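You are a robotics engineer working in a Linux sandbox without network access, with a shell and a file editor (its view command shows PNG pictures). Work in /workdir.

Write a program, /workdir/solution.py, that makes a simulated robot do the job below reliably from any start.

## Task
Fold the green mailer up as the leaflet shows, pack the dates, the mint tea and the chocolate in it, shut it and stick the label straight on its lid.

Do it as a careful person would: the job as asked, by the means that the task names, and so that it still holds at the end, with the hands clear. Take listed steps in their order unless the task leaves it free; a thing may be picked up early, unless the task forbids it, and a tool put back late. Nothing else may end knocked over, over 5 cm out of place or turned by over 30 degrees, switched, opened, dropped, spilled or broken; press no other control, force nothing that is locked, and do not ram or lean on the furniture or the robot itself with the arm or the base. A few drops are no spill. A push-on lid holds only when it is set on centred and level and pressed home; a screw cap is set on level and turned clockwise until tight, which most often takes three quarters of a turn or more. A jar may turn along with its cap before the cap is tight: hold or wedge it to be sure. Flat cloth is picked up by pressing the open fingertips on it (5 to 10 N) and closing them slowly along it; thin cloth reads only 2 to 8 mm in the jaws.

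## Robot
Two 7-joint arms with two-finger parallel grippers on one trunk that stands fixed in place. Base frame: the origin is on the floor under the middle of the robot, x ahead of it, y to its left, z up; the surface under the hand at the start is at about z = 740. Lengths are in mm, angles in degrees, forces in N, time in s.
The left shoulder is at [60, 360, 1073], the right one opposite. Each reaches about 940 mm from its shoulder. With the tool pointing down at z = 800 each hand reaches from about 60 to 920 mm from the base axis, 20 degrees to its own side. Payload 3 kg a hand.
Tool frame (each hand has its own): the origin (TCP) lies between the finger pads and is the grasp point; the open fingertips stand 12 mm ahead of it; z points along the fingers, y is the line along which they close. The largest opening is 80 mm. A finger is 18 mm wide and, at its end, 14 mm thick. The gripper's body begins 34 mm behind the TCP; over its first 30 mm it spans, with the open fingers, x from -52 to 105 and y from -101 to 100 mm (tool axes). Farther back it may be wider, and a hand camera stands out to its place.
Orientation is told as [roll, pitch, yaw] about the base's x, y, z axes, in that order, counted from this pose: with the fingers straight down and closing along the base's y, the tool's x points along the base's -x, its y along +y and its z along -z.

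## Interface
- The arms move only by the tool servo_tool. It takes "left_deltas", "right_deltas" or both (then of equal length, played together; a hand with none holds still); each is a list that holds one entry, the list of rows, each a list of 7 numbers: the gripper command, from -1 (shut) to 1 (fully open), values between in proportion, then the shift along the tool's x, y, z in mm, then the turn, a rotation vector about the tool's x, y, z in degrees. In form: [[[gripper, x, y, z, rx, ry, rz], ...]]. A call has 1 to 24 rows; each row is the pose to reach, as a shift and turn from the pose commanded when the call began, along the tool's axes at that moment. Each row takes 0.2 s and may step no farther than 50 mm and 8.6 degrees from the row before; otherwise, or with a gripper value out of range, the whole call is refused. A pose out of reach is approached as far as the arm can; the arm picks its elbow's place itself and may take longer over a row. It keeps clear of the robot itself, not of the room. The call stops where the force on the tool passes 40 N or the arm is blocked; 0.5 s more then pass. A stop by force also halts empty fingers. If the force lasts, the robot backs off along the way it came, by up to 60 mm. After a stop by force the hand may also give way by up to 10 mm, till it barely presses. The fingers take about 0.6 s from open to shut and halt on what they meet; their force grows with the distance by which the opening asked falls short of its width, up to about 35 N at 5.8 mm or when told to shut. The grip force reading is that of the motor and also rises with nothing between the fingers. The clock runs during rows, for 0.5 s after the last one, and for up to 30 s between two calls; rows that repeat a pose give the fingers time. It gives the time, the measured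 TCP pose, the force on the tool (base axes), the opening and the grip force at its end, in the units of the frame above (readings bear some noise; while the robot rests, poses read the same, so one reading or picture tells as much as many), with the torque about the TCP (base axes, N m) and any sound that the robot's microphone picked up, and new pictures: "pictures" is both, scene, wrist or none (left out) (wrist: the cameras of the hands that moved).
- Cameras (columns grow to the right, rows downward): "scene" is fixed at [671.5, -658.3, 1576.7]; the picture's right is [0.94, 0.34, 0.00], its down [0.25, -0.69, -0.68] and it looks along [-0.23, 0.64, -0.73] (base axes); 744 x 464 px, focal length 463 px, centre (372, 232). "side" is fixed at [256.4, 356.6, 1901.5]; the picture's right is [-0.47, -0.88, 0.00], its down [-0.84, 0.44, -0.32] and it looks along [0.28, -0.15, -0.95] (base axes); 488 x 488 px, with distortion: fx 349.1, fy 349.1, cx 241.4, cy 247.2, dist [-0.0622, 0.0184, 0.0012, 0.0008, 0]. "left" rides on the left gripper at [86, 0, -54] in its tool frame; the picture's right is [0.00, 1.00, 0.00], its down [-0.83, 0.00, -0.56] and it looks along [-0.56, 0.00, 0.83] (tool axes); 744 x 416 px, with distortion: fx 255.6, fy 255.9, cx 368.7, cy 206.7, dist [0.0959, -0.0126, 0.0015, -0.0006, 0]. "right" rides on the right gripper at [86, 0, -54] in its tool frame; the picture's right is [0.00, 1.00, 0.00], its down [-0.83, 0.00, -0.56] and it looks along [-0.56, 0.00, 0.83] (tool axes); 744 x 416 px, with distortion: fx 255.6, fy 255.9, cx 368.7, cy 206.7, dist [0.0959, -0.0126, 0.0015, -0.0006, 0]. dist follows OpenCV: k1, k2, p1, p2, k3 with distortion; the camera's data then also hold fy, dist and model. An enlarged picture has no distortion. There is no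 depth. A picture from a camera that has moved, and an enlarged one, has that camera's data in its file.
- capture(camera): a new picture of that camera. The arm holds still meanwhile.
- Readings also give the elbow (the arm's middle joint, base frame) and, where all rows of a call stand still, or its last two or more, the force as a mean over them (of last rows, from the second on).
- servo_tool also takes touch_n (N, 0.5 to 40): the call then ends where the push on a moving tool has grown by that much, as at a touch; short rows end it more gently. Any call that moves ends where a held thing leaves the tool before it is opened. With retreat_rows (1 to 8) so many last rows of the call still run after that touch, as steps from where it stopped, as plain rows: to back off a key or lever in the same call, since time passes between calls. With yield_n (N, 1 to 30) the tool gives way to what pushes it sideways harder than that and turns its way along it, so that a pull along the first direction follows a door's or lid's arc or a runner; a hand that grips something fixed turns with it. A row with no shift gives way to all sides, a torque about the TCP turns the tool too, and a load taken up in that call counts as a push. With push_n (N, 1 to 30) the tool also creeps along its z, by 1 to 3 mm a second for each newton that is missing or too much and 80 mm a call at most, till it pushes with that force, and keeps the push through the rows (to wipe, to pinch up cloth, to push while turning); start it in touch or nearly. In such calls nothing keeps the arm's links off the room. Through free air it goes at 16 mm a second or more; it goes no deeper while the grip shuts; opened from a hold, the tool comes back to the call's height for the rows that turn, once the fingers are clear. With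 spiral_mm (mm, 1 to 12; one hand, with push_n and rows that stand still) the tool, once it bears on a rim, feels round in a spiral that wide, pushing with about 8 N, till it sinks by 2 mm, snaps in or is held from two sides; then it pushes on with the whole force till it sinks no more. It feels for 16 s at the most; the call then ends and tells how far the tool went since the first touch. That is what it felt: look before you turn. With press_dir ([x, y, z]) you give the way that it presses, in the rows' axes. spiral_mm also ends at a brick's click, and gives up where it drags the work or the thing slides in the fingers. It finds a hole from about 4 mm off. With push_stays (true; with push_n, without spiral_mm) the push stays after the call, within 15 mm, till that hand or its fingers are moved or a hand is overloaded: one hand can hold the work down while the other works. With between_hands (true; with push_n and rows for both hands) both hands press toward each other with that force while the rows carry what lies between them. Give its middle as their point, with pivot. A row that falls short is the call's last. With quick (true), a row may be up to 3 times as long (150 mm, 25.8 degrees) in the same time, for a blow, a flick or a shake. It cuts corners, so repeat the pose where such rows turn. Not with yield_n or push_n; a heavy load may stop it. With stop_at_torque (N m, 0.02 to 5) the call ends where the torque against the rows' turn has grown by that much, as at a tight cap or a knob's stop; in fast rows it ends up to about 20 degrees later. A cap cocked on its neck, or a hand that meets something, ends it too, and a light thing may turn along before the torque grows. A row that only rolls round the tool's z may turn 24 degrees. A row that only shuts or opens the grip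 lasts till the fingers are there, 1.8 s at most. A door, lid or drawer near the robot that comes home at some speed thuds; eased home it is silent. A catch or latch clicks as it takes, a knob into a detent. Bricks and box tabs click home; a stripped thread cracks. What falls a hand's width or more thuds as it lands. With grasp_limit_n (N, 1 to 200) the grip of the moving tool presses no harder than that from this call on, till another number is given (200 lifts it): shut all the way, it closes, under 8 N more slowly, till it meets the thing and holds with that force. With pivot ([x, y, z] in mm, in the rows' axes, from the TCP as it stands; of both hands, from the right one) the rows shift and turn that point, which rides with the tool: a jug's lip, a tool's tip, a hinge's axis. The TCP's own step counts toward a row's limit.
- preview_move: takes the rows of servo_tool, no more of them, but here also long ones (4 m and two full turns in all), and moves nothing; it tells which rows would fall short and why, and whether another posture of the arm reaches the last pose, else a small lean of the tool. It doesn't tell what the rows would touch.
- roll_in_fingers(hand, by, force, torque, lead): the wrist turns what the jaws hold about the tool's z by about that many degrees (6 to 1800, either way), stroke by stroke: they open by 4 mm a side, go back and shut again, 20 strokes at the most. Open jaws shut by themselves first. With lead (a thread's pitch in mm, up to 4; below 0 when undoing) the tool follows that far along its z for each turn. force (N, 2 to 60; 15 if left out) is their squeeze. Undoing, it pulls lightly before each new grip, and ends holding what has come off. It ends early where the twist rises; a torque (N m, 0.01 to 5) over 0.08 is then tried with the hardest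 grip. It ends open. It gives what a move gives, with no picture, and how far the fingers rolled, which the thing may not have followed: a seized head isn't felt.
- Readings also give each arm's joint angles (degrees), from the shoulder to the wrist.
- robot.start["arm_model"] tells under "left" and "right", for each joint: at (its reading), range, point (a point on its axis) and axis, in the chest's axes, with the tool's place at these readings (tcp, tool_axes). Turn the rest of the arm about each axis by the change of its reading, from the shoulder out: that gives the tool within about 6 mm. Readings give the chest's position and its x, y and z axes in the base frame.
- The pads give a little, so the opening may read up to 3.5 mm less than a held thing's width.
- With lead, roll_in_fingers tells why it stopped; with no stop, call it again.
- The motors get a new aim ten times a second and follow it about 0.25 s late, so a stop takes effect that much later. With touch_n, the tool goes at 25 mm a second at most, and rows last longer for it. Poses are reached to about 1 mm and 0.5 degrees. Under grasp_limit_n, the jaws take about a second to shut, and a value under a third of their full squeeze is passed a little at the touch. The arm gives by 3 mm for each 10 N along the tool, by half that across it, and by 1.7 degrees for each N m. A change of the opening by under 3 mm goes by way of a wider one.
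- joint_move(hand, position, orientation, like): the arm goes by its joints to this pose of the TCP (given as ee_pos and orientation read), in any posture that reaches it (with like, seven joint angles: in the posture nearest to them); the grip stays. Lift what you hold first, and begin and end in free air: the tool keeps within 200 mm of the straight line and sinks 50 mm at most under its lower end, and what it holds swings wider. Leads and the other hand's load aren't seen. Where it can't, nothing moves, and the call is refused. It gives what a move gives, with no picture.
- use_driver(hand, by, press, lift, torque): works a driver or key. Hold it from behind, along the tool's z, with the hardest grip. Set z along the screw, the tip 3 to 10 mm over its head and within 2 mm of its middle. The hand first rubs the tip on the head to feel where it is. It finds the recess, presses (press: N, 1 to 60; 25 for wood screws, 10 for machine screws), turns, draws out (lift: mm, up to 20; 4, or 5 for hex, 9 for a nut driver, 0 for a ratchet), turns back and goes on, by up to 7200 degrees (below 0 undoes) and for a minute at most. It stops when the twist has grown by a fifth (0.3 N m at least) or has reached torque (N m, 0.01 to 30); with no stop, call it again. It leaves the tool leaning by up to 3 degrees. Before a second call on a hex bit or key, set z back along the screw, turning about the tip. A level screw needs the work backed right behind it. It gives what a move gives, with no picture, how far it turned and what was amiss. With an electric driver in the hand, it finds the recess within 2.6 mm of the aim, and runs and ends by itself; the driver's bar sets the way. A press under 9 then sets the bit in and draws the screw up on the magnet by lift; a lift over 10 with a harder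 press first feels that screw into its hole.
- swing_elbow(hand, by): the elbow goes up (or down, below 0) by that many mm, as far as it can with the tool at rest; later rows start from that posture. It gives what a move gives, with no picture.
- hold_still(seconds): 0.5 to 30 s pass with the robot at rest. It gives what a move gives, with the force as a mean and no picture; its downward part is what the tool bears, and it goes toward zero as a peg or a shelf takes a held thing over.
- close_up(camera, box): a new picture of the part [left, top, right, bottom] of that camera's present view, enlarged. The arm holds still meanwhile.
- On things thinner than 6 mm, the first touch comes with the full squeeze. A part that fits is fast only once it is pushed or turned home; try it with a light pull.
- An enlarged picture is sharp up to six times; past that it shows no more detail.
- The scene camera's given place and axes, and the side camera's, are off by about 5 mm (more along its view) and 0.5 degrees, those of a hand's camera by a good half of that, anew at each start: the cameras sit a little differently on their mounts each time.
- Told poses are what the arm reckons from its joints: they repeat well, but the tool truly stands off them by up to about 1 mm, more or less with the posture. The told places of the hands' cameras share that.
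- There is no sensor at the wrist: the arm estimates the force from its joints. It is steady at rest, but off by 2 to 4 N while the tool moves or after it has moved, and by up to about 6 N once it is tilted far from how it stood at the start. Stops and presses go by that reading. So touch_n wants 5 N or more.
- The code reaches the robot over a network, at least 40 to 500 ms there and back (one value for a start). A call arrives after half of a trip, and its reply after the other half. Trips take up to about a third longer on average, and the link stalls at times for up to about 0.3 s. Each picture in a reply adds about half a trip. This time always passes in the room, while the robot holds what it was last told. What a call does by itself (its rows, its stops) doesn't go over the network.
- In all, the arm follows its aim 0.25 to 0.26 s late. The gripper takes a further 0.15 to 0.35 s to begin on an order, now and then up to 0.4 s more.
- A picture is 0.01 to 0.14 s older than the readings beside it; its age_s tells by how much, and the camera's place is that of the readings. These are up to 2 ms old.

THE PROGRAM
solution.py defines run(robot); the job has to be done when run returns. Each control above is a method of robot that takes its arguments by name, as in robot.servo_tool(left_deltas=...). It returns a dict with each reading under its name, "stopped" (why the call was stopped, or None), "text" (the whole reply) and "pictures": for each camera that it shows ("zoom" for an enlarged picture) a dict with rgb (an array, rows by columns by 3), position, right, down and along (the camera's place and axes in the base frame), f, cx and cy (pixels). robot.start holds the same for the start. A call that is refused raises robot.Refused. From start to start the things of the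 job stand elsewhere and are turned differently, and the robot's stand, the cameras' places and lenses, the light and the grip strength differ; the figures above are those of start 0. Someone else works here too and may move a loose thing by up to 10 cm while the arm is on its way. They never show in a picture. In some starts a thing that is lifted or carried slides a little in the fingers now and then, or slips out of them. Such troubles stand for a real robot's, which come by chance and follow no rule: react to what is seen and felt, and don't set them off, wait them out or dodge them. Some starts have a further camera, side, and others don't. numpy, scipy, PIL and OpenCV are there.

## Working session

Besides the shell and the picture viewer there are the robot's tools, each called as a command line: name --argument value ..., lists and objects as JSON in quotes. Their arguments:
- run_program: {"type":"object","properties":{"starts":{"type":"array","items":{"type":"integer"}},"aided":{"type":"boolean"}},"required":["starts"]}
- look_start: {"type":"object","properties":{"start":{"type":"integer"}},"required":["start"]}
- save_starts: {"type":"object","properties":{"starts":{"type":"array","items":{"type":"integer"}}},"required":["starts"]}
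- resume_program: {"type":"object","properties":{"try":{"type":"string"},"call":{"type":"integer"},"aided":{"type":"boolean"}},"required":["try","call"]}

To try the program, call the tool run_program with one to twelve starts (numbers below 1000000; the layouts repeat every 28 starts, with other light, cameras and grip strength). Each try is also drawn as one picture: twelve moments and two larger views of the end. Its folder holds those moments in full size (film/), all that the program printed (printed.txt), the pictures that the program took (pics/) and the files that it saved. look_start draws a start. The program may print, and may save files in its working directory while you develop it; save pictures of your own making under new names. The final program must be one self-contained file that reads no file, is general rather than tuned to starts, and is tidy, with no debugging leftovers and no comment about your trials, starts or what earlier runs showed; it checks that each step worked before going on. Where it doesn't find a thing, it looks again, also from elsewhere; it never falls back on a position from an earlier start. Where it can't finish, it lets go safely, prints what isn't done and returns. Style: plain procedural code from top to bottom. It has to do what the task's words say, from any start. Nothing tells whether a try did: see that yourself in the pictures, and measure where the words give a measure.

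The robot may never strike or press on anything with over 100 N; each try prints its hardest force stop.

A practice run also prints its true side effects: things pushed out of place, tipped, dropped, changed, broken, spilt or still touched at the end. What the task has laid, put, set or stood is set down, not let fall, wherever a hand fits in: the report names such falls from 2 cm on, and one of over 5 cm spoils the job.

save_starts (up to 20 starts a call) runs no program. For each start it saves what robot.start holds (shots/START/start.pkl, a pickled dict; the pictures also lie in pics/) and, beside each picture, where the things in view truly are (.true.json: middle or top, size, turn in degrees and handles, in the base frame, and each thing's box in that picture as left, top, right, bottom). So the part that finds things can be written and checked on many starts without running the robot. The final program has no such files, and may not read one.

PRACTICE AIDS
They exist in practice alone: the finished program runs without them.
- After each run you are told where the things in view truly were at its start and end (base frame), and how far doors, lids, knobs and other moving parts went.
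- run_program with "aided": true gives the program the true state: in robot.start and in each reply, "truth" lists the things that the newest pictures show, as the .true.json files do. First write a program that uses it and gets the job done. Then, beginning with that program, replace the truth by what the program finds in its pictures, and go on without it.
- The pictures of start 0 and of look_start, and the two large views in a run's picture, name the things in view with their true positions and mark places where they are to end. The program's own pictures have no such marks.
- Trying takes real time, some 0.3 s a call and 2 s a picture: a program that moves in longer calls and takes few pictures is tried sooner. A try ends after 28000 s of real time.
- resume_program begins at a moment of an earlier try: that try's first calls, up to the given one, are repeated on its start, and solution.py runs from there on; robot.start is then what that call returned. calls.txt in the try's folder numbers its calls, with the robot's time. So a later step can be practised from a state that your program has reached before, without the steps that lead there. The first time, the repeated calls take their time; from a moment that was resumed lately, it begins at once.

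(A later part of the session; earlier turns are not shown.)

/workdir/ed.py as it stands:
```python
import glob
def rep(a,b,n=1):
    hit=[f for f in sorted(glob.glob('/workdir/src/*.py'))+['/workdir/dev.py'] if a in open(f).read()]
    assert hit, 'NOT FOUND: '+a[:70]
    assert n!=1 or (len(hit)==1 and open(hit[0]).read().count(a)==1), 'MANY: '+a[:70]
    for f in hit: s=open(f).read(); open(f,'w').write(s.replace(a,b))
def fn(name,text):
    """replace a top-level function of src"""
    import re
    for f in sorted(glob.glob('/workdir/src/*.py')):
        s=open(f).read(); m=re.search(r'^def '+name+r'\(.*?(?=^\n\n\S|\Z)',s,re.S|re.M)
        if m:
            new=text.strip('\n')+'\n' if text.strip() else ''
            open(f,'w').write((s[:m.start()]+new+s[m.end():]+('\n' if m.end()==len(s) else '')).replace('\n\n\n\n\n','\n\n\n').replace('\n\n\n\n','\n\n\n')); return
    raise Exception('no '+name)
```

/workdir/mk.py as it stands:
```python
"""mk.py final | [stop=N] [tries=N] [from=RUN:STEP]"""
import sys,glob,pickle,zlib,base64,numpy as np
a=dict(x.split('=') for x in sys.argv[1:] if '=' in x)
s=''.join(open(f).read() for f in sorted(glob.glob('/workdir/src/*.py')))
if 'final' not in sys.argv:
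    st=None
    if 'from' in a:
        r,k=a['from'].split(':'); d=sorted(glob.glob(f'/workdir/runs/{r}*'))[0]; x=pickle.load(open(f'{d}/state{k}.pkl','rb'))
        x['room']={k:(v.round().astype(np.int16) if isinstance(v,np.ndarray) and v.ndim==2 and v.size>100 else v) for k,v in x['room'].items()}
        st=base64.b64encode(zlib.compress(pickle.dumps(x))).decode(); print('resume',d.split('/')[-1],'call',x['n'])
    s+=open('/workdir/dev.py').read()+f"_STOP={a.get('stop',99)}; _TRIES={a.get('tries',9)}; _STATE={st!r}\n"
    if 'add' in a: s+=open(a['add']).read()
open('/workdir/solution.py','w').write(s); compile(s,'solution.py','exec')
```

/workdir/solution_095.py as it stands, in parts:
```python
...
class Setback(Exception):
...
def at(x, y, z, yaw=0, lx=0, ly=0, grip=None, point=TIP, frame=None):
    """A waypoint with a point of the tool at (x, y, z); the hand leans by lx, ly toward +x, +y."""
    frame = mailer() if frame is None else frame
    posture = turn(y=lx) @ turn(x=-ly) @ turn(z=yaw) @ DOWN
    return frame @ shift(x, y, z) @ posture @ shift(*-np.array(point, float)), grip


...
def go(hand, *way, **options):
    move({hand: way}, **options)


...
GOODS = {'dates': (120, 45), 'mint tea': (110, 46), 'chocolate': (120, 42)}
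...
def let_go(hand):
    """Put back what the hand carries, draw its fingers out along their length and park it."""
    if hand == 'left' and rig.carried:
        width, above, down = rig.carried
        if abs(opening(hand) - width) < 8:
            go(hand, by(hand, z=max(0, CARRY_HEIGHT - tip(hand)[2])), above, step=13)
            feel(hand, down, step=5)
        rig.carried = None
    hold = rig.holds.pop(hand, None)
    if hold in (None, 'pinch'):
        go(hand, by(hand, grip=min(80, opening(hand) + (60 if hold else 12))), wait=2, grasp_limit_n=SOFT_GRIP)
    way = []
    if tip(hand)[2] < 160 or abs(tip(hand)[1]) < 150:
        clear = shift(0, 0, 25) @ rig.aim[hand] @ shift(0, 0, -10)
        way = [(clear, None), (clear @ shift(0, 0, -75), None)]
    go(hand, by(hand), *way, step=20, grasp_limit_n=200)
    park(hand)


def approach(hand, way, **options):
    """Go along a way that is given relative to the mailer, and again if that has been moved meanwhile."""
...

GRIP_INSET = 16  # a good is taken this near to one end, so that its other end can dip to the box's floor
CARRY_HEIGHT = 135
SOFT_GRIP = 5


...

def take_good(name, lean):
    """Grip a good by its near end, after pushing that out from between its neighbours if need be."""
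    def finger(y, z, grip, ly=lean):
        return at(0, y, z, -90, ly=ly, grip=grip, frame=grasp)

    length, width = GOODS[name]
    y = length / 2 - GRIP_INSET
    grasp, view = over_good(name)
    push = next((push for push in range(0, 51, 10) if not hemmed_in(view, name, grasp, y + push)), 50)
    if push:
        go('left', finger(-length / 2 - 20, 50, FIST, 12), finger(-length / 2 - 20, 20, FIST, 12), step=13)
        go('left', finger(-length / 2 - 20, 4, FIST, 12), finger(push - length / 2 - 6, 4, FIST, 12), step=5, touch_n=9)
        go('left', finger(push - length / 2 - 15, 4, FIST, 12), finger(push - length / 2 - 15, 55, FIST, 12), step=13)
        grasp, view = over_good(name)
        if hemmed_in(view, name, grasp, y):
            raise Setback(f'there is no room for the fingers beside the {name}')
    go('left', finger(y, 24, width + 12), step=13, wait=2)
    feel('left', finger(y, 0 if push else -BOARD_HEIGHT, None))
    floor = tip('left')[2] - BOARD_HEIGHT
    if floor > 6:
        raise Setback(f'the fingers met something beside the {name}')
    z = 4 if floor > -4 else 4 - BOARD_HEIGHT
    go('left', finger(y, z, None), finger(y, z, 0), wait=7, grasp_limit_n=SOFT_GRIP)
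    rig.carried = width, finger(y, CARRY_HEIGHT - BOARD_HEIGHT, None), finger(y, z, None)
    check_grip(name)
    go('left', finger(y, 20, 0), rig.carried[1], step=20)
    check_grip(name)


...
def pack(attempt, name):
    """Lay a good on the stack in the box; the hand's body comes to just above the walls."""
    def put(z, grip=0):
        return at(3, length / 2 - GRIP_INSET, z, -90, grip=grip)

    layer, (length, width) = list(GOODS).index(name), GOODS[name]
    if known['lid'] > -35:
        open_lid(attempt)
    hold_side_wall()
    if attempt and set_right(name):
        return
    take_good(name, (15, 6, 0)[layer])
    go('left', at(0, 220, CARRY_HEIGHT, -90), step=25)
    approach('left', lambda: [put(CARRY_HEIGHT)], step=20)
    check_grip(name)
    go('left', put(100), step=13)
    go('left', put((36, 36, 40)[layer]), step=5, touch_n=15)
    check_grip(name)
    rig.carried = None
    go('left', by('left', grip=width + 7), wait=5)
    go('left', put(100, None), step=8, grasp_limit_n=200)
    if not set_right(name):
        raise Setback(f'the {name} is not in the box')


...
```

```bash
cd /workdir && for d in runs/096*; do echo $d; grep -E "^(top|stren|dates|mint|choc|Setb)" $d/log.txt | cut -c1-200; done
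```

```text
runs/096_start259559
top 9 {'name': 'dates', 'centre': [472.0, 378.0, 757.0], 'size': [120.0, 45.0, 16.0], 'yaw': 105.0, 'tilt': 0, 'foot_top_z': [749.0, 765.0]}
strength 19.5
dates 26 5 17 [(27, 36), (28, 35), (27, 36)] 4.2 43.2
dates 26 6.5 17 [(17, 35), (17, 36), (17, 36)] 5.5 42.8
dates 34 5 19 [(23, 28), (22, 27), (22, 28)] 3.2 43.4
dates 16 6.5 15 [(18, 45), (18, 45), (17, 45)] 4.6 42.8
dates 16 9 15 [(15, 45), (15, 45), (15, 45)] 7.7 42.3
mint tea 16 9 6 [(6, 40), (7, 40), (6, 40)] 7.4 43.9
chocolate 16 9 0 [(0, 45), (0, 45), (0, 44)] 7.5 41.7
dates 16 5 15 [(24, 46), (45, 47), (78, 49)] 3.4 43.4
runs/096_start385322
top 7 {'name': 'dates', 'centre': [529.0, 437.0, 757.0], 'size': [120.0, 45.0, 16.0], 'yaw': 36.0, 'tilt': 0, 'foot_top_z': [749.0, 765.0]}
strength 31.9
dates 26 5 17 [(18, 35), (17, 35), (18, 35)] 4.4 43.0
dates 26 6.5 17 [(18, 34), (17, 34), (18, 34)] 4.1 43.0
dates 34 5 19 [(20, 27), (18, 27), (18, 27)] 4.0 43.0
dates 16 6.5 15 [(16, 45), (15, 45), (15, 45)] 3.5 43.0
dates 16 7 15 [(17, 45), (18, 45), (18, 45)] 8.0 42.2
mint tea 16 7 6 [(19, 40), (19, 40), (19, 39)] 5.3 44.0
chocolate 16 7 0 [(0, 44), (-1, 44), (0, 44)] 9.4 41.5
dates 16 5 15 [(14, 44), (15, 44), (15, 44)] 3.9 43.0
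runs/096_start617469
top 15 {'name': 'dates', 'centre': [583.0, 441.0, 757.0], 'size': [120.0, 45.0, 16.0], 'yaw': -32.0, 'tilt': 0, 'foot_top_z': [749.0, 765.0]}
strength 32.1
dates 26 5 17 [(17, 36), (17, 37), (18, 37)] 4.3 43.0
dates 26 6.5 17 [(15, 34), (16, 35), (17, 34)] 7.0 42.5
dates 34 5 19 [(17, 27), (19, 27), (18, 28)] 4.1 43.2
dates 16 6.5 15 [(19, 45), (19, 46), (19, 46)] 6.3 42.5
dates 16 15 15 [(14, 47), (15, 47), (15, 47)] 12.2 41.5
mint tea 16 15 6 [(5, 40), (6, 40), (5, 40)] 12.0 43.2
chocolate 16 15 0 [(-1, 44), (-1, 43), (-1, 44)] 12.0 41.3
dates 16 5 15 [(18, 47), (17, 47), (18, 46)] 4.1 43.2
runs/096_start716409
top 12 {'name': 'dates', 'centre': [588.0, 315.0, 757.0], 'size': [120.0, 45.0, 16.0], 'yaw': -164.0, 'tilt': 0, 'foot_top_z': [749.0, 765.0]}
strength 26.4
dates 26 5 17 [(16, 36), (16, 35), (16, 35)] 4.7 42.8
dates 26 6.5 17 [(18, 34), (18, 34), (18, 34)] 5.9 42.6
dates 34 5 19 [(18, 26), (18, 27), (17, 26)] 5.4 42.6
dates 16 6.5 15 [(22, 45), (23, 45), (24, 44)] 5.4 42.6
dates 16 12 15 [(15, 46), (15, 45), (15, 45)] 9.5 42.0
mint tea 16 12 6 [(7, 38), (6, 38), (6, 38)] 10.3 43.5
chocolate 16 12 0 [(-1, 43), (-1, 43), (-1, 43)] 10.5 41.6
dates 16 5 15 [(20, 44), (21, 45), (20, 44)] 4.6 42.8
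```

```bash
cd /workdir && python3 - <<'E'
exec(open('ed.py').read())
rep("GRIP_INSET = 16  #","GRIP_INSET = 19  #")
rep("CARRY_HEIGHT = 135\nSOFT_GRIP = 5\n","CARRY_HEIGHT = 142\nGOODS_GRIP = 10  # keeps a carton from swinging down, and does not crush it\n")
rep("wait=7, grasp_limit_n=SOFT_GRIP)","wait=7, grasp_limit_n=GOODS_GRIP)")
rep("wait=2, grasp_limit_n=SOFT_GRIP)","wait=2, grasp_limit_n=5)")
rep("""    def put(z, grip=0):
        return at(3, length / 2 - GRIP_INSET, z, -90, grip=grip)

    layer, (length, width) = list(GOODS).index(name), GOODS[name]
""","""    def put(z, grip=0, ly=0):
        return at(3, length / 2 - GRIP_INSET, z, -90, ly=ly, grip=grip)

    length, width = GOODS[name]
    lean, depth = ((16, 36), (7, 36), (0, 40))[list(GOODS).index(name)]
""")
rep("""    take_good(name, (15, 6, 0)[layer])
    go('left', at(0, 220, CARRY_HEIGHT, -90), step=25)
    approach('left', lambda: [put(CARRY_HEIGHT)], step=20)
""","""    take_good(name, lean)
    go('left', at(0, 220, CARRY_HEIGHT, -90, ly=lean), step=25)
    approach('left', lambda: [put(CARRY_HEIGHT, ly=lean), put(CARRY_HEIGHT)], step=20)
""")
rep("put((36, 36, 40)[layer])","put(depth)")
E
grep -n SOFT_GRIP src/*.py dev.py
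for s in 679299 259559; do cat runs/095_start$s/printed.txt; done; grep -h "^Setback" runs/08[5-9]*/printed.txt runs/09[0125]*/printed.txt runs/09[012]*/log.txt 2>/dev/null | sed -E 's/row [0-9]+/row N/; s/at -?[0-9]+ deg/at N deg/' | cut -c1-110 | sort | uniq -c | sort -rn
```

```text
Setback in raising the front wall: the front stands at 2 degrees
Setback in folding the left ears: the left front ear stands at 32 degrees
The label lies 0.1 degrees off square.
The mailer is folded, packed, shut and labelled.
Setback in raising the front wall: the front stands at 7 degrees
The label lies 0.3 degrees off square.
The mailer is folded, packed, shut and labelled.
      7 Setback in raising the front wall: stopped in row N (left hand): FORCE at 40 N
      5 Setback in raising the front wall: the front stands at N degrees
      5 Setback in raising the front wall: stopped in row N (right hand): FORCE at 40 N
      5 Setback in packing the dates: the dates was not found
      5 Setback in packing the chocolate: stopped in row N (left hand): the held thing left the tool
      4 Setback in sticking the label on: a pose is out of reach
      4 Setback in raising the back wall: stopped in row N (left hand): FORCE at 40 N
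      4 Setback in folding the right ears: stopped in row N (right hand): FORCE at 40 N
      3 Setback in folding the right wing: stopped in row N (right hand): FORCE at 40 N
      2 Setback in packing the mint tea: stopped in row N (left hand): the arm was blocked (forearm on something outsi
      2 Setback in packing the dates: stopped in row N (left hand): the held thing left the tool; the commanded pose i
      2 Setback in packing the dates: stopped in row N (left hand): the held thing left the tool
      1 Setback in packing the dates: stopped in row N (left hand): the force on the tool changed by as much as was as
      1 Setback in folding the right wing: the right wing stands at N degrees
      1 Setback in folding the left ears: the left front ear stands at N degrees
```

```bash
cd /workdir && python3 mk.py
```

```text
(no output)
```

run_program --starts '[82345,100559,734701,699878,605256,737018,418900,845622,754292,281471,298820,385322]' --aided true

```text
start 82345: the program ran to its end; ended at 1129 s after 499 calls; force stops 0; side effects: none; picture: runs/097_start82345/film.png
truly, at the start (base frame, mm): green mailer middle [501.0, -42.0, 741.0], turned -93.0 degrees; dates middle [560.0, 455.0, 757.0], turned 14.0 degrees; green mailer inside top [505.0, -42.0, 743.0], turned -93.0 degrees; mint tea middle [580.0, 372.0, 757.0], turned 14.0 degrees; chocolate middle [601.0, 290.0, 757.0], turned 14.0 degrees; label middle [586.0, -425.0, 815.0], turned -108.0 degrees; green mailer right outer wall middle [493.0, -182.0, 741.0], turned to -0.0 degrees (shut 90.0, open 0.0); green mailer right back ear middle [581.0, -169.0, 741.0], turned to 0.0 degrees (shut 90.0, open 0.0); green mailer back wall middle [590.0, -47.0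, 741.0], turned to -0.0 degrees (shut 90.0, open 0.0); green mailer right wall top middle [491.0, -221.0, 741.0], turned to 0.0 degrees (shut 90.0, open 0.0); green mailer right front ear middle [408.0, -159.0, 741.0], turned to -0.0 degrees (shut 90.0, open 0.0); green mailer front wall middle [414.0, -37.0, 741.0], turned to -0.0 degrees (shut 90.0, open 0.0); beige work board middle [580.0, 372.0, 744.0], turned 14.0 degrees; green mailer right inner wall middle [489.0, -260.0, 741.0], turned to 0.0 degrees (shut 90.0, open 0.0); green mailer right lid wing middle [668.0, -171.0, 741.0], turned to 0.0 degrees (shut 90.0, open 0.0); green mailer lid middle [676.0, -52.0, 741.0], turned to -0.0 degrees (shut 90.0, open 0.0)
truly, at the end (base frame, mm): green mailer middle [481.0, -46.0, 741.0], turned -91.0 degrees; dates middle [486.0, -42.0, 751.0], turned -91.0 degrees; green mailer inside top [485.0, -46.0, 743.0], turned -91.0 degrees; mint tea middle [486.0, -45.0, 767.0], turned -91.0 degrees; chocolate middle [486.0, -44.0, 783.0], turned -91.0 degrees; label middle [480.0, -62.0, 814.0], turned -90.0 degrees; green mailer right wall top middle [479.0, -146.0, 814.0], turned to 94.3 degrees (shut 90.0, open 0.0); green mailer left wall top middle [484.0, 54.0, 815.0], turned to 87.0 degrees (shut 90.0, open 0.0); green mailer right outer wall middle [479.0, -149.0, 778.0], turned to 89.7 degrees (shut 90.0, open 0.0); green mailer right front ear middle [447.0, -145.0, 778.0], turned to 89.4 degrees (shut 90.0, open 0.0); green mailer right lid wing middle [482.0, -136.0, 785.0], turned to 94.6 degrees (shut 90.0, open 0.0); green mailer left outer wall middle [484.0, 58.0, 778.0], turned to 89.6 degrees (shut 90.0, open 0.0); green mailer right inner wall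 middle [479.0, -142.0, 778.0], turned to 85.1 degrees (shut 90.0, open 0.0); green mailer left front ear middle [452.0, 55.0, 778.0], turned to 89.4 degrees (shut 90.0, open 0.0); green mailer left lid wing middle [486.0, 44.0, 786.0], turned to 95.1 degrees (shut 90.0, open 0.0); green mailer left inner wall middle [483.0, 50.0, 779.0], turned to 92.4 degrees (shut 90.0, open 0.0)
truly, parts that move: green mailer right outer wall turns from 90 (shut) to 0 (open) degrees: -0 at the start, -0 to 90.4 on the way, 89.7 at the end; green mailer right back ear turns from 90 (shut) to 0 (open) degrees: 0 at the start, -27.8 to 152.7 on the way, 89.5 at the end; green mailer back wall turns from 90 (shut) to 0 (open) degrees: -0 at the start, -0 to 148.2 on the way, 91.1 at the end; green mailer right wall top turns from 90 (shut) to 0 (open) degrees: 0 at the start, 0 to 95.1 on the way, 94.3 at the end; green mailer right front ear turns from 90 (shut) to 0 (open) degrees: -0 at the start, -15.8 to 147.2 on the way, 89.4 at the end; green mailer front wall turns from 90 (shut) to 0 (open) degrees: -0 at the start, -0 to 143.7 on the way, 84.8 at the end; green mailer right inner wall turns from 90 (shut) to 0 (open) degrees: 0 at the start, 0 to 109.1 on the way, 85.1 at the end; green mailer right lid wing turns from 90 (shut) to 0 (open) degrees: 0 at the start, 0 to 161.8 on the way, 94.6 at the end

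start 100559: the program ran to its end; ended at 1054 s after 530 calls; force stops 1, the hardest at 40 N; side effects: none; picture: runs/097_start100559/film.png
truly, at the start (base frame, mm): green mailer middle [529.0, 5.0, 741.0], turned -56.0 degrees; dates middle [602.0, 381.0, 757.0], turned -138.0 degrees; green mailer inside top [533.0, 7.0, 743.0], turned -56.0 degrees; mint tea middle [545.0, 444.0, 757.0], turned -138.0 degrees; chocolate middle [488.0, 506.0, 757.0], turned -138.0 degrees; label middle [543.0, -359.0, 815.0], turned -63.0 degrees; green mailer front wall middle [456.0, -43.0, 741.0], turned to -0.0 degrees (shut 90.0, open 0.0); green mailer right front ear middle [525.0, -145.0, 741.0], turned to -0.0 degrees (shut 90.0, open 0.0); green mailer right outer wall middle [607.0, -111.0, 741.0], turned to -0.0 degrees (shut 90.0, open 0.0); green mailer left front ear middle [389.0, 60.0, 741.0], turned to -0.0 degrees (shut 90.0, open 0.0); green mailer back wall middle [603.0, 54.0, 741.0], turned to -0.0 degrees (shut 90.0, open 0.0); green mailer right wall top middle [629.0, -145.0, 741.0], turned to 0.0 degrees (shut 90.0, open 0.0); green mailer left outer wall middle [452.0, 122.0, 741.0], turned to -0.0 degrees (shut 90.0, open 0.0); green mailer right back ear middle [669.0, -49.0, 741.0], turned to 0.0 degrees (shut 90.0, open 0.0); beige work board middle [545.0, 444.0, 744.0], turned -138.0 degrees; green mailer right inner wall middle [650.0, -177.0, 741.0], turned to 0.0 degrees (shut 90.0, open 0.0)
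truly, at the end (base frame, mm): green mailer middle [464.0, 30.0, 741.0], turned -90.0 degrees; dates middle [469.0, 33.0, 751.0], turned 90.0 degrees; green mailer inside top [468.0, 30.0, 743.0], turned -90.0 degrees; mint tea middle [468.0, 30.0, 767.0], turned 91.0 degrees; chocolate middle [468.0, 29.0, 783.0], turned 90.0 degrees; label middle [465.0, 14.0, 814.0], turned -89.0 degrees; green mailer left wall top middle [464.0, 130.0, 815.0], turned to 84.2 degrees (shut 90.0, open 0.0); green mailer right wall top middle [465.0, -70.0, 814.0], turned to 92.1 degrees (shut 90.0, open 0.0); green mailer left outer wall middle [464.0, 134.0, 778.0], turned to 89.6 degrees (shut 90.0, open 0.0); green mailer right outer wall middle [465.0, -73.0, 778.0], turned to 89.6 degrees (shut 90.0, open 0.0); green mailer left front ear middle [432.0, 130.0, 779.0], turned to 89.4 degrees (shut 90.0, open 0.0); green mailer left lid wing middle [467.0, 121.0, 785.0], turned to 93.4 degrees (shut 90.0, open 0.0); green mailer right front ear middle [432.0, -70.0, 779.0], turned to 89.4 degrees (shut 90.0, open 0.0); green mailer left inner wall middle [464.0, 127.0, 780.0], turned to 95.2 degrees (shut 90.0, open 0.0); green mailer right lid wing middle [467.0, -60.0, 785.0], turned to 93.8 degrees (shut 90.0, open 0.0); green mailer right inner wall middle [465.0, -66.0, 779.0], turned to 87.3 degrees (shut 90.0, open 0.0)
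truly, parts that move: green mailer front wall turns from 90 (shut) to 0 (open) degrees: -0 at the start, -0 to 144.7 on the way, 84 at the end; green mailer right front ear turns from 90 (shut) to 0 (open) degrees: -0 at the start, -18.2 to 149.7 on the way, 89.4 at the end; green mailer right outer wall turns from 90 (shut) to 0 (open) degrees: -0 at the start, -0 to 90.3 on the way, 89.6 at the end; green mailer left front ear turns from 90 (shut) to 0 (open) degrees: -0 at the start, -18.2 to 149.9 on the way, 89.4 at the end; green mailer back wall turns from 90 (shut) to 0 (open) degrees: -0 at the start, -0 to 148.1 on the way, 91.1 at the end; green mailer right wall top turns from 90 (shut) to 0 (open) degrees: 0 at the start, 0 to 92.2 on the way, 92.1 at the end; green mailer left outer wall turns from 90 (shut) to 0 (open) degrees: -0 at the start, -0 to 90.3 on the way, 89.6 at the end; green mailer right back ear turns from 90 (shut) to 0 (open) degrees: 0 at the start, -27.8 to 144 on the way, 89.5 at the end

start 734701: the program ran to its end; ended at 1046 s after 497 calls; force stops 0; side effects: none; picture: runs/097_start734701/film.png
truly, at the start (base frame, mm): green mailer middle [439.0, -92.0, 741.0], turned -70.0 degrees; dates middle [527.0, 272.0, 757.0], turned 162.0 degrees; green mailer inside top [443.0, -91.0, 743.0], turned -70.0 degrees; mint tea middle [554.0, 352.0, 757.0], turned 162.0 degrees; chocolate middle [581.0, 433.0, 757.0], turned 162.0 degrees; label middle [450.0, -420.0, 815.0], turned -84.0 degrees; green mailer right lid wing middle [643.0, -146.0, 741.0], turned to 0.0 degrees (shut 90.0, open 0.0); green mailer right back ear middle [562.0, -179.0, 741.0], turned to 0.0 degrees (shut 90.0, open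 0.0); beige work board middle [554.0, 352.0, 744.0], turned 162.0 degrees; green mailer right wall top middle [500.0, -262.0, 741.0], turned to 0.0 degrees (shut 90.0, open 0.0); green mailer right outer wall middle [487.0, -224.0, 741.0], turned to -0.0 degrees (shut 90.0, open 0.0); green mailer right inner wall middle [513.0, -298.0, 741.0], turned to 0.0 degrees (shut 90.0, open 0.0); green mailer lid middle [604.0, -33.0, 741.0], turned to -0.0 degrees (shut 90.0, open 0.0); green mailer back wall middle [522.0, -62.0, 741.0], turned to -0.0 degrees (shut 90.0, open 0.0); leaflet middle [796.0, 314.0, 873.0], turned -91.0 degrees; green mailer tuck flap middle [682.0, -6.0, 741.0], turned to -0.0 degrees (shut 90.0, open 0.0)
truly, at the end (base frame, mm): green mailer middle [438.0, -55.0, 741.0], turned -86.0 degrees; dates middle [443.0, -49.0, 751.0], turned 93.0 degrees; green mailer inside top [442.0, -55.0, 743.0], turned -86.0 degrees; mint tea middle [442.0, -53.0, 767.0], turned 93.0 degrees; chocolate middle [442.0, -55.0, 783.0], turned 93.0 degrees; label middle [437.0, -70.0, 814.0], turned -88.0 degrees; green mailer right wall top middle [444.0, -155.0, 814.0], turned to 94.5 degrees (shut 90.0, open 0.0); green mailer left wall top middle [431.0, 45.0, 815.0], turned to 86.7 degrees (shut 90.0, open 0.0); green mailer right outer wall middle [445.0, -158.0, 778.0], turned to 89.7 degrees (shut 90.0, open 0.0); green mailer left outer wall middle [431.0, 49.0, 778.0], turned to 89.6 degrees (shut 90.0, open 0.0); green mailer right front ear middle [412.0, -157.0, 778.0], turned to 89.4 degrees (shut 90.0, open 0.0); green mailer right lid wing middle [446.0, -144.0, 786.0], turned to 95.5 degrees (shut 90.0, open 0.0); green mailer left front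 ear middle [400.0, 43.0, 778.0], turned to 89.4 degrees (shut 90.0, open 0.0); green mailer right inner wall middle [444.0, -151.0, 778.0], turned to 84.9 degrees (shut 90.0, open 0.0); green mailer left lid wing middle [435.0, 35.0, 786.0], turned to 95.3 degrees (shut 90.0, open 0.0); green mailer left inner wall middle [432.0, 41.0, 779.0], turned to 92.7 degrees (shut 90.0, open 0.0)
truly, parts that move: green mailer right lid wing turns from 90 (shut) to 0 (open) degrees: 0 at the start, 0 to 163 on the way, 95.5 at the end; green mailer right back ear turns from 90 (shut) to 0 (open) degrees: 0 at the start, -27.8 to 149.5 on the way, 89.5 at the end; green mailer right wall top turns from 90 (shut) to 0 (open) degrees: 0 at the start, 0 to 95 on the way, 94.5 at the end; green mailer right outer wall turns from 90 (shut) to 0 (open) degrees: -0 at the start, -0 to 90.3 on the way, 89.7 at the end; green mailer right inner wall turns from 90 (shut) to 0 (open) degrees: 0 at the start, 0 to 109.7 on the way, 84.9 at the end; green mailer lid turns from 90 (shut) to 0 (open) degrees: -0 at the start, -95.3 to 92.5 on the way, 91.6 at the end; green mailer back wall turns from 90 (shut) to 0 (open) degrees: -0 at the start, -0 to 148.1 on the way, 91.1 at the end; green mailer tuck flap turns from 90 (shut) to 0 (open) degrees: -0 at the start, -0.7 to 99.3 on the way, 87.9 at the end

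start 699878: the program ran to its end; ended at 1099 s after 520 calls; force stops 0; side effects: none; picture: runs/097_start699878/film.png
truly, at the start (base frame, mm): green mailer middle [475.0, 122.0, 741.0], turned -63.0 degrees; dates middle [484.0, 504.0, 757.0], turned 66.0 degrees; green mailer inside top [479.0, 124.0, 743.0], turned -63.0 degrees; mint tea middle [562.0, 469.0, 757.0], turned 66.0 degrees; chocolate middle [639.0, 434.0, 757.0], turned 66.0 degrees; label middle [528.0, -293.0, 815.0], turned -127.0 degrees; green mailer right outer wall middle [539.0, -2.0, 741.0], turned to -0.0 degrees (shut 90.0, open 0.0); green mailer right wall top middle [558.0, -38.0, 741.0], turned to 0.0 degrees (shut 90.0, open 0.0); green mailer right front ear middle [455.0, -27.0, 741.0], turned to -0.0 degrees (shut 90.0, open 0.0); green mailer right inner wall middle [576.0, -72.0, 741.0], turned to 0.0 degrees (shut 90.0, open 0.0); green mailer left inner wall middle [374.0, 316.0, 741.0], turned to 0.0 degrees (shut 90.0, open 0.0); green mailer right back ear middle [608.0, 53.0, 741.0], turned to 0.0 degrees (shut 90.0, open 0.0); beige work board middle [562.0, 469.0, 744.0], turned 66.0 degrees; green mailer left wall top middle [392.0, 282.0, 741.0], turned to -0.0 degrees (shut 90.0, open 0.0); green mailer front wall middle [397.0, 82.0, 741.0], turned to -0.0 degrees (shut 90.0, open 0.0); green mailer left back ear middle [495.0, 271.0, 741.0], turned to 0.0 degrees (shut 90.0, open 0.0)
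truly, at the end (base frame, mm): green mailer middle [448.0, 138.0, 741.0], turned -97.0 degrees; dates middle [454.0, 142.0, 751.0], turned -97.0 degrees; green mailer inside top [452.0, 138.0, 743.0], turned -97.0 degrees; mint tea middle [453.0, 138.0, 767.0], turned -98.0 degrees; chocolate middle [454.0, 138.0, 783.0], turned -97.0 degrees; label middle [445.0, 122.0, 814.0], turned -97.0 degrees; green mailer right wall top middle [436.0, 39.0, 814.0], turned to 93.1 degrees (shut 90.0, open 0.0); green mailer left wall top middle [460.0, 238.0, 815.0], turned to 85.8 degrees (shut 90.0, open 0.0); green mailer right outer wall middle [436.0, 36.0, 778.0], turned to 89.6 degrees (shut 90.0, open 0.0); green mailer left outer wall middle [461.0, 241.0, 778.0], turned to 89.6 degrees (shut 90.0, open 0.0); green mailer right front ear middle [405.0, 43.0, 779.0], turned to 89.4 degrees (shut 90.0, open 0.0); green mailer right lid wing middle [440.0, 49.0, 785.0], turned to 93.7 degrees (shut 90.0, open 0.0); green mailer left front ear middle [428.0, 242.0, 779.0], turned to 89.4 degrees (shut 90.0, open 0.0); green mailer right inner wall middle [437.0, 43.0, 779.0], turned to 86.3 degrees (shut 90.0, open 0.0); green mailer left lid wing middle [462.0, 227.0, 785.0], turned to 94.6 degrees (shut 90.0, open 0.0); green mailer left inner wall middle [460.0, 234.0, 779.0], turned to 93.7 degrees (shut 90.0, open 0.0)
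truly, parts that move: green mailer right outer wall turns from 90 (shut) to 0 (open) degrees: -0 at the start, -0 to 90.4 on the way, 89.6 at the end; green mailer right wall top turns from 90 (shut) to 0 (open) degrees: 0 at the start, 0 to 93.2 on the way, 93.1 at the end; green mailer right front ear turns from 90 (shut) to 0 (open) degrees: -0 at the start, -18.8 to 147 on the way, 89.4 at the end; green mailer right inner wall turns from 90 (shut) to 0 (open) degrees: 0 at the start, 0 to 113.8 on the way, 86.3 at the end; green mailer left inner wall turns from 90 (shut) to 0 (open) degrees: 0 at the start, 0 to 109.7 on the way, 93.7 at the end; green mailer right back ear turns from 90 (shut) to 0 (open) degrees: 0 at the start, -27.8 to 148.8 on the way, 89.5 at the end; green mailer left wall top turns from 90 (shut) to 0 (open) degrees: -0 at the start, -0.6 to 90.6 on the way, 85.8 at the end; green mailer front wall turns from 90 (shut) to 0 (open) degrees: -0 at the start, -0 to 144.9 on the way, 84.4 at the end

start 605256: the program ran to its end; ended at 1120 s after 550 calls; force stops 1, the hardest at 40 N; side effects: none; picture: runs/097_start605256/film.png
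truly, at the start (base frame, mm): green mailer middle [606.0, 13.0, 741.0], turned 64.0 degrees; dates middle [530.0, 392.0, 757.0], turned 173.0 degrees; green mailer inside top [603.0, 15.0, 743.0], turned 64.0 degrees; mint tea middle [540.0, 476.0, 757.0], turned 173.0 degrees; chocolate middle [551.0, 561.0, 757.0], turned 173.0 degrees; label middle [431.0, -315.0, 815.0], turned -81.0 degrees; beige work board middle [540.0, 476.0, 744.0], turned 173.0 degrees; green mailer right lid wing middle [503.0, 196.0, 741.0], turned to 0.0 degrees (shut 90.0, open 0.0); green mailer left outer wall middle [545.0, -113.0, 741.0], turned to -0.0 degrees (shut 90.0, open 0.0); green mailer left wall top middle [527.0, -149.0, 741.0], turned to 0.0 degrees (shut 90.0, open 0.0); green mailer left front ear middle [630.0, -135.0, 741.0], turned to -0.0 degrees (shut 90.0, open 0.0); green mailer left inner wall middle [510.0, -183.0, 741.0], turned to 0.0 degrees (shut 90.0, open 0.0); green mailer left back ear middle [474.0, -59.0, 741.0], turned to 0.0 degrees (shut 90.0, open 0.0); green mailer right back ear middle [582.0, 161.0, 741.0], turned to 0.0 degrees (shut 90.0, open 0.0); green mailer front wall middle [685.0, -26.0, 741.0], turned to 0.0 degrees (shut 90.0, open 0.0); green mailer back wall middle [527.0, 52.0, 741.0], turned to -0.0 degrees (shut 90.0, open 0.0)
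truly, at the end (base frame, mm): green mailer middle [432.0, 16.0, 741.0], turned -86.0 degrees; dates middle [437.0, 12.0, 751.0], turned 94.0 degrees; green mailer inside top [436.0, 16.0, 743.0], turned -86.0 degrees; mint tea middle [437.0, 16.0, 767.0], turned 94.0 degrees; chocolate middle [436.0, 15.0, 783.0], turned 93.0 degrees; label middle [431.0, -1.0, 814.0], turned -87.0 degrees; green mailer right wall top middle [438.0, -84.0, 814.0], turned to 94.6 degrees (shut 90.0, open 0.0); green mailer left wall top middle [425.0, 115.0, 815.0], turned to 85.9 degrees (shut 90.0, open 0.0); green mailer right outer wall middle [439.0, -88.0, 778.0], turned to 89.7 degrees (shut 90.0, open 0.0); green mailer left outer wall middle [425.0, 119.0, 778.0], turned to 89.6 degrees (shut 90.0, open 0.0); green mailer right lid wing middle [440.0, -74.0, 785.0], turned to 93.7 degrees (shut 90.0, open 0.0); green mailer right front ear middle [407.0, -87.0, 778.0], turned to 89.4 degrees (shut 90.0, open 0.0); green mailer left lid wing middle [428.0, 106.0, 785.0], turned to 93.3 degrees (shut 90.0, open 0.0); green mailer left front ear middle [393.0, 113.0, 778.0], turned to 89.4 degrees (shut 90.0, open 0.0); green mailer right inner wall middle [438.0, -81.0, 778.0], turned to 84.9 degrees (shut 90.0, open 0.0); green mailer left inner wall middle [425.0, 112.0, 779.0], turned to 93.5 degrees (shut 90.0, open 0.0)
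truly, parts that move: green mailer right lid wing turns from 90 (shut) to 0 (open) degrees: 0 at the start, 0 to 160.5 on the way, 93.7 at the end; green mailer left outer wall turns from 90 (shut) to 0 (open) degrees: -0 at the start, -0.1 to 90.3 on the way, 89.6 at the end; green mailer left wall top turns from 90 (shut) to 0 (open) degrees: 0 at the start, -0.6 to 90.6 on the way, 85.9 at the end; green mailer left front ear turns from 90 (shut) to 0 (open) degrees: -0 at the start, -16.4 to 150.3 on the way, 89.4 at the end; green mailer left inner wall turns from 90 (shut) to 0 (open) degrees: 0 at the start, -0.1 to 110.4 on the way, 93.5 at the end; green mailer left back ear turns from 90 (shut) to 0 (open) degrees: 0 at the start, -27.8 to 145.4 on the way, 89.5 at the end; green mailer right back ear turns from 90 (shut) to 0 (open) degrees: 0 at the start, -27.8 to 150.2 on the way, 89.5 at the end; green mailer front wall turns from 90 (shut) to 0 (open) degrees: 0 at the start, 0 to 143.9 on the way, 84.8 at the end

start 737018: the program ran to its end; ended at 1113 s after 521 calls; force stops 0; side effects: none; picture: runs/097_start737018/film.png
truly, at the start (base frame, mm): green mailer middle [564.0, 95.0, 741.0], turned -60.0 degrees; dates middle [707.0, 394.0, 757.0], turned -106.0 degrees; green mailer inside top [568.0, 97.0, 743.0], turned -60.0 degrees; mint tea middle [626.0, 418.0, 757.0], turned -106.0 degrees; chocolate middle [544.0, 443.0, 757.0], turned -106.0 degrees; label middle [609.0, -311.0, 815.0], turned -73.0 degrees; green mailer left inner wall middle [455.0, 284.0, 741.0], turned to 0.0 degrees (shut 90.0, open 0.0); green mailer left wall top middle [475.0, 251.0, 741.0], turned to 0.0 degrees (shut 90.0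, open 0.0); green mailer left outer wall middle [494.0, 216.0, 741.0], turned to -0.0 degrees (shut 90.0, open 0.0); green mailer left back ear middle [578.0, 244.0, 741.0], turned to 0.0 degrees (shut 90.0, open 0.0); green mailer left front ear middle [428.0, 158.0, 741.0], turned to -0.0 degrees (shut 90.0, open 0.0); green mailer left lid wing middle [655.0, 284.0, 741.0], turned to 0.0 degrees (shut 90.0, open 0.0); beige work board middle [626.0, 418.0, 744.0], turned -106.0 degrees; green mailer front wall middle [488.0, 51.0, 741.0], turned to -0.0 degrees (shut 90.0, open 0.0); green mailer right front ear middle [551.0, -55.0, 741.0], turned to -0.0 degrees (shut 90.0, open 0.0); green mailer back wall middle [641.0, 139.0, 741.0], turned to -0.0 degrees (shut 90.0, open 0.0)
truly, at the end (base frame, mm): green mailer middle [535.0, 75.0, 741.0], turned -102.0 degrees; dates middle [540.0, 76.0, 751.0], turned -102.0 degrees; green mailer inside top [539.0, 74.0, 743.0], turned -102.0 degrees; mint tea middle [538.0, 73.0, 767.0], turned -102.0 degrees; chocolate middle [539.0, 74.0, 783.0], turned -102.0 degrees; label middle [532.0, 60.0, 814.0], turned -102.0 degrees; green mailer right wall top middle [514.0, -23.0, 814.0], turned to 94.3 degrees (shut 90.0, open 0.0); green mailer left wall top middle [556.0, 173.0, 815.0], turned to 85.5 degrees (shut 90.0, open 0.0); green mailer right outer wall middle [514.0, -26.0, 778.0], turned to 89.7 degrees (shut 90.0, open 0.0); green mailer left outer wall middle [556.0, 177.0, 778.0], turned to 89.6 degrees (shut 90.0, open 0.0); green mailer right front ear middle [483.0, -16.0, 778.0], turned to 89.4 degrees (shut 90.0, open 0.0); green mailer left front ear middle [524.0, 180.0, 778.0], turned to 89.4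 degrees (shut 90.0, open 0.0); green mailer right lid wing middle [519.0, -13.0, 785.0], turned to 94.3 degrees (shut 90.0, open 0.0); green mailer left lid wing middle [556.0, 163.0, 785.0], turned to 94.4 degrees (shut 90.0, open 0.0); green mailer left inner wall middle [555.0, 170.0, 779.0], turned to 93.9 degrees (shut 90.0, open 0.0); green mailer right inner wall middle [515.0, -19.0, 778.0], turned to 85.2 degrees (shut 90.0, open 0.0)
truly, parts that move: green mailer left inner wall turns from 90 (shut) to 0 (open) degrees: 0 at the start, -0.1 to 109.7 on the way, 93.9 at the end; green mailer left wall top turns from 90 (shut) to 0 (open) degrees: 0 at the start, -0.6 to 90.4 on the way, 85.5 at the end; green mailer left outer wall turns from 90 (shut) to 0 (open) degrees: -0 at the start, -0 to 90.3 on the way, 89.6 at the end; green mailer left back ear turns from 90 (shut) to 0 (open) degrees: 0 at the start, -27.8 to 147.8 on the way, 89.5 at the end; green mailer left front ear turns from 90 (shut) to 0 (open) degrees: -0 at the start, -15.8 to 146.3 on the way, 89.4 at the end; green mailer left lid wing turns from 90 (shut) to 0 (open) degrees: 0 at the start, -10.1 to 162.4 on the way, 94.4 at the end; green mailer front wall turns from 90 (shut) to 0 (open) degrees: -0 at the start, -0 to 143.7 on the way, 84.8 at the end; green mailer right front ear turns from 90 (shut) to 0 (open) degrees: -0 at the start, -15.8 to 149 on the way, 89.4 at the end

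start 418900: the program ran to its end; ended at 1172 s after 551 calls; force stops 0; side effects: none; picture: runs/097_start418900/film.png
truly, at the start (base frame, mm): green mailer middle [592.0, 91.0, 741.0], turned -119.0 degrees; dates middle [620.0, 380.0, 757.0], turned -153.0 degrees; green mailer inside top [595.0, 90.0, 743.0], turned -119.0 degrees; mint tea middle [582.0, 456.0, 757.0], turned -153.0 degrees; chocolate middle [544.0, 532.0, 757.0], turned -153.0 degrees; label middle [625.0, -308.0, 815.0], turned -108.0 degrees; green mailer right outer wall middle [524.0, -31.0, 741.0], turned to -0.0 degrees (shut 90.0, open 0.0); green mailer right wall top middle [505.0, -66.0, 741.0], turned to 0.0 degrees (shut 90.0, open 0.0); green mailer right back ear middle [608.0, -58.0, 741.0], turned to 0.0 degrees (shut 90.0, open 0.0); green mailer right inner wall middle [486.0, -100.0, 741.0], turned to 0.0 degrees (shut 90.0, open 0.0); green mailer right front ear middle [457.0, 26.0, 741.0], turned to -0.0 degrees (shut 90.0, open 0.0); green mailer back wall middle [669.0, 49.0, 741.0], turned to -0.0 degrees (shut 90.0, open 0.0); green mailer right lid wing middle [686.0, -96.0, 741.0], turned to 0.0 degrees (shut 90.0, open 0.0); green mailer front wall middle [515.0, 134.0, 741.0], turned to -0.0 degrees (shut 90.0, open 0.0); beige work board middle [582.0, 456.0, 744.0], turned -153.0 degrees; green mailer lid middle [745.0, 7.0, 741.0], turned to -0.0 degrees (shut 90.0, open 0.0)
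truly, at the end (base frame, mm): green mailer middle [533.0, 25.0, 741.0], turned -91.0 degrees; dates middle [539.0, 29.0, 751.0], turned 90.0 degrees; mint tea middle [538.0, 25.0, 767.0], turned 90.0 degrees; chocolate middle [537.0, 24.0, 783.0], turned 90.0 degrees; label middle [532.0, 9.0, 814.0], turned -90.0 degrees; green mailer right wall top middle [532.0, -75.0, 814.0], turned to 93.9 degrees (shut 90.0, open 0.0); green mailer left wall top middle [535.0, 126.0, 815.0], turned to 85.1 degrees (shut 90.0, open 0.0); green mailer right outer wall middle [532.0, -78.0, 778.0], turned to 89.6 degrees (shut 90.0, open 0.0); green mailer left outer wall middle [535.0, 129.0, 778.0], turned to 89.6 degrees (shut 90.0, open 0.0); green mailer right front ear middle [500.0, -74.0, 778.0], turned to 89.4 degrees (shut 90.0, open 0.0); green mailer right lid wing middle [534.0, -65.0, 785.0], turned to 94.0 degrees (shut 90.0, open 0.0); green mailer left front ear middle [503.0, 126.0, 778.0], turned to 89.4 degrees (shut 90.0, open 0.0); green mailer right inner wall middle [532.0, -71.0, 778.0], turned to 85.5 degrees (shut 90.0, open 0.0); green mailer left lid wing middle [537.0, 115.0, 786.0], turned to 94.9 degrees (shut 90.0, open 0.0); green mailer left inner wall middle [535.0, 122.0, 779.0], turned to 94.3 degrees (shut 90.0, open 0.0); green mailer left back ear middle [563.0, 125.0, 776.0], turned to 89.5 degrees (shut 90.0, open 0.0)
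truly, parts that move: green mailer right outer wall turns from 90 (shut) to 0 (open) degrees: -0 at the start, -0 to 90.4 on the way, 89.6 at the end; green mailer right wall top turns from 90 (shut) to 0 (open) degrees: 0 at the start, 0 to 95 on the way, 93.9 at the end; green mailer right back ear turns from 90 (shut) to 0 (open) degrees: 0 at the start, -27.8 to 151.9 on the way, 89.7 at the end; green mailer right inner wall turns from 90 (shut) to 0 (open) degrees: 0 at the start, 0 to 109.6 on the way, 85.5 at the end; green mailer right front ear turns from 90 (shut) to 0 (open) degrees: -0 at the start, -16.3 to 150.8 on the way, 89.4 at the end; green mailer back wall turns from 90 (shut) to 0 (open) degrees: -0 at the start, -0 to 148.2 on the way, 91.1 at the end; green mailer right lid wing turns from 90 (shut) to 0 (open) degrees: 0 at the start, 0 to 160.5 on the way, 94 at the end; green mailer front wall turns from 90 (shut) to 0 (open) degrees: -0 at the start, -0 to 143.9 on the way, 84.6 at the end

start 845622: the program ran to its end; ended at 1071 s after 520 calls; force stops 0; side effects: none; picture: runs/097_start845622/film.png
truly, at the start (base frame, mm): green mailer middle [608.0, -91.0, 741.0], turned -107.0 degrees; dates middle [492.0, 386.0, 757.0], turned 58.0 degrees; green mailer inside top [612.0, -92.0, 743.0], turned -107.0 degrees; mint tea middle [564.0, 342.0, 757.0], turned 58.0 degrees; chocolate middle [636.0, 297.0, 757.0], turned 58.0 degrees; label middle [527.0, -460.0, 815.0], turned -69.0 degrees; beige work board middle [564.0, 342.0, 744.0], turned 58.0 degrees; green mailer right front ear middle [489.0, -183.0, 741.0], turned to -0.0 degrees (shut 90.0, open 0.0); green mailer front wall middle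 [525.0, -65.0, 741.0], turned to 0.0 degrees (shut 90.0, open 0.0); green mailer right outer wall middle [567.0, -225.0, 741.0], turned to -0.0 degrees (shut 90.0, open 0.0); green mailer right wall top middle [555.0, -263.0, 741.0], turned to 0.0 degrees (shut 90.0, open 0.0); green mailer right inner wall middle [543.0, -300.0, 741.0], turned to 0.0 degrees (shut 90.0, open 0.0); green mailer right back ear middle [654.0, -234.0, 741.0], turned to 0.0 degrees (shut 90.0, open 0.0); green mailer back wall middle [693.0, -117.0, 741.0], turned to -0.0 degrees (shut 90.0, open 0.0); green mailer left front ear middle [562.0, 52.0, 741.0], turned to -0.0 degrees (shut 90.0, open 0.0); green mailer left outer wall middle [650.0, 42.0, 741.0], turned to -0.0 degrees (shut 90.0, open 0.0)
truly, at the end (base frame, mm): green mailer middle [482.0, -31.0, 741.0], turned -91.0 degrees; dates middle [486.0, -28.0, 751.0], turned -91.0 degrees; mint tea middle [486.0, -29.0, 767.0], turned 90.0 degrees; chocolate middle [486.0, -29.0, 783.0], turned 90.0 degrees; label middle [478.0, -48.0, 814.0], turned -90.0 degrees; green mailer left wall top middle [483.0, 69.0, 815.0], turned to 85.0 degrees (shut 90.0, open 0.0); green mailer right wall top middle [481.0, -131.0, 814.0], turned to 94.0 degrees (shut 90.0, open 0.0); green mailer left outer wall middle [483.0, 72.0, 778.0], turned to 89.6 degrees (shut 90.0, open 0.0); green mailer right outer wall middle [481.0, -135.0, 778.0], turned to 89.6 degrees (shut 90.0, open 0.0); green mailer left front ear middle [451.0, 69.0, 778.0], turned to 89.4 degrees (shut 90.0, open 0.0); green mailer right front ear middle [449.0, -131.0, 778.0], turned to 89.4 degrees (shut 90.0, open 0.0); green mailer left lid wing middle [486.0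, 58.0, 786.0], turned to 95.9 degrees (shut 90.0, open 0.0); green mailer left inner wall middle [483.0, 65.0, 779.0], turned to 94.4 degrees (shut 90.0, open 0.0); green mailer right lid wing middle [484.0, -121.0, 785.0], turned to 94.0 degrees (shut 90.0, open 0.0); green mailer right inner wall middle [481.0, -128.0, 778.0], turned to 85.5 degrees (shut 90.0, open 0.0); green mailer left back ear middle [511.0, 69.0, 776.0], turned to 89.5 degrees (shut 90.0, open 0.0)
truly, parts that move: green mailer right front ear turns from 90 (shut) to 0 (open) degrees: -0 at the start, -17.6 to 150 on the way, 89.4 at the end; green mailer front wall turns from 90 (shut) to 0 (open) degrees: 0 at the start, 0 to 144.4 on the way, 84.7 at the end; green mailer right outer wall turns from 90 (shut) to 0 (open) degrees: -0 at the start, -0 to 90.3 on the way, 89.6 at the end; green mailer right wall top turns from 90 (shut) to 0 (open) degrees: 0 at the start, 0 to 95 on the way, 94 at the end; green mailer right inner wall turns from 90 (shut) to 0 (open) degrees: 0 at the start, 0 to 113.4 on the way, 85.5 at the end; green mailer right back ear turns from 90 (shut) to 0 (open) degrees: 0 at the start, -27.8 to 146.8 on the way, 89.5 at the end; green mailer back wall turns from 90 (shut) to 0 (open) degrees: -0 at the start, -0 to 148.1 on the way, 91.1 at the end; green mailer left front ear turns from 90 (shut) to 0 (open) degrees: -0 at the start, -17.6 to 151 on the way, 89.4 at the end

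start 754292: the program ran to its end; ended at 1200 s after 544 calls; force stops 1, the hardest at 40 N; side effects: none; picture: runs/097_start754292/film.png
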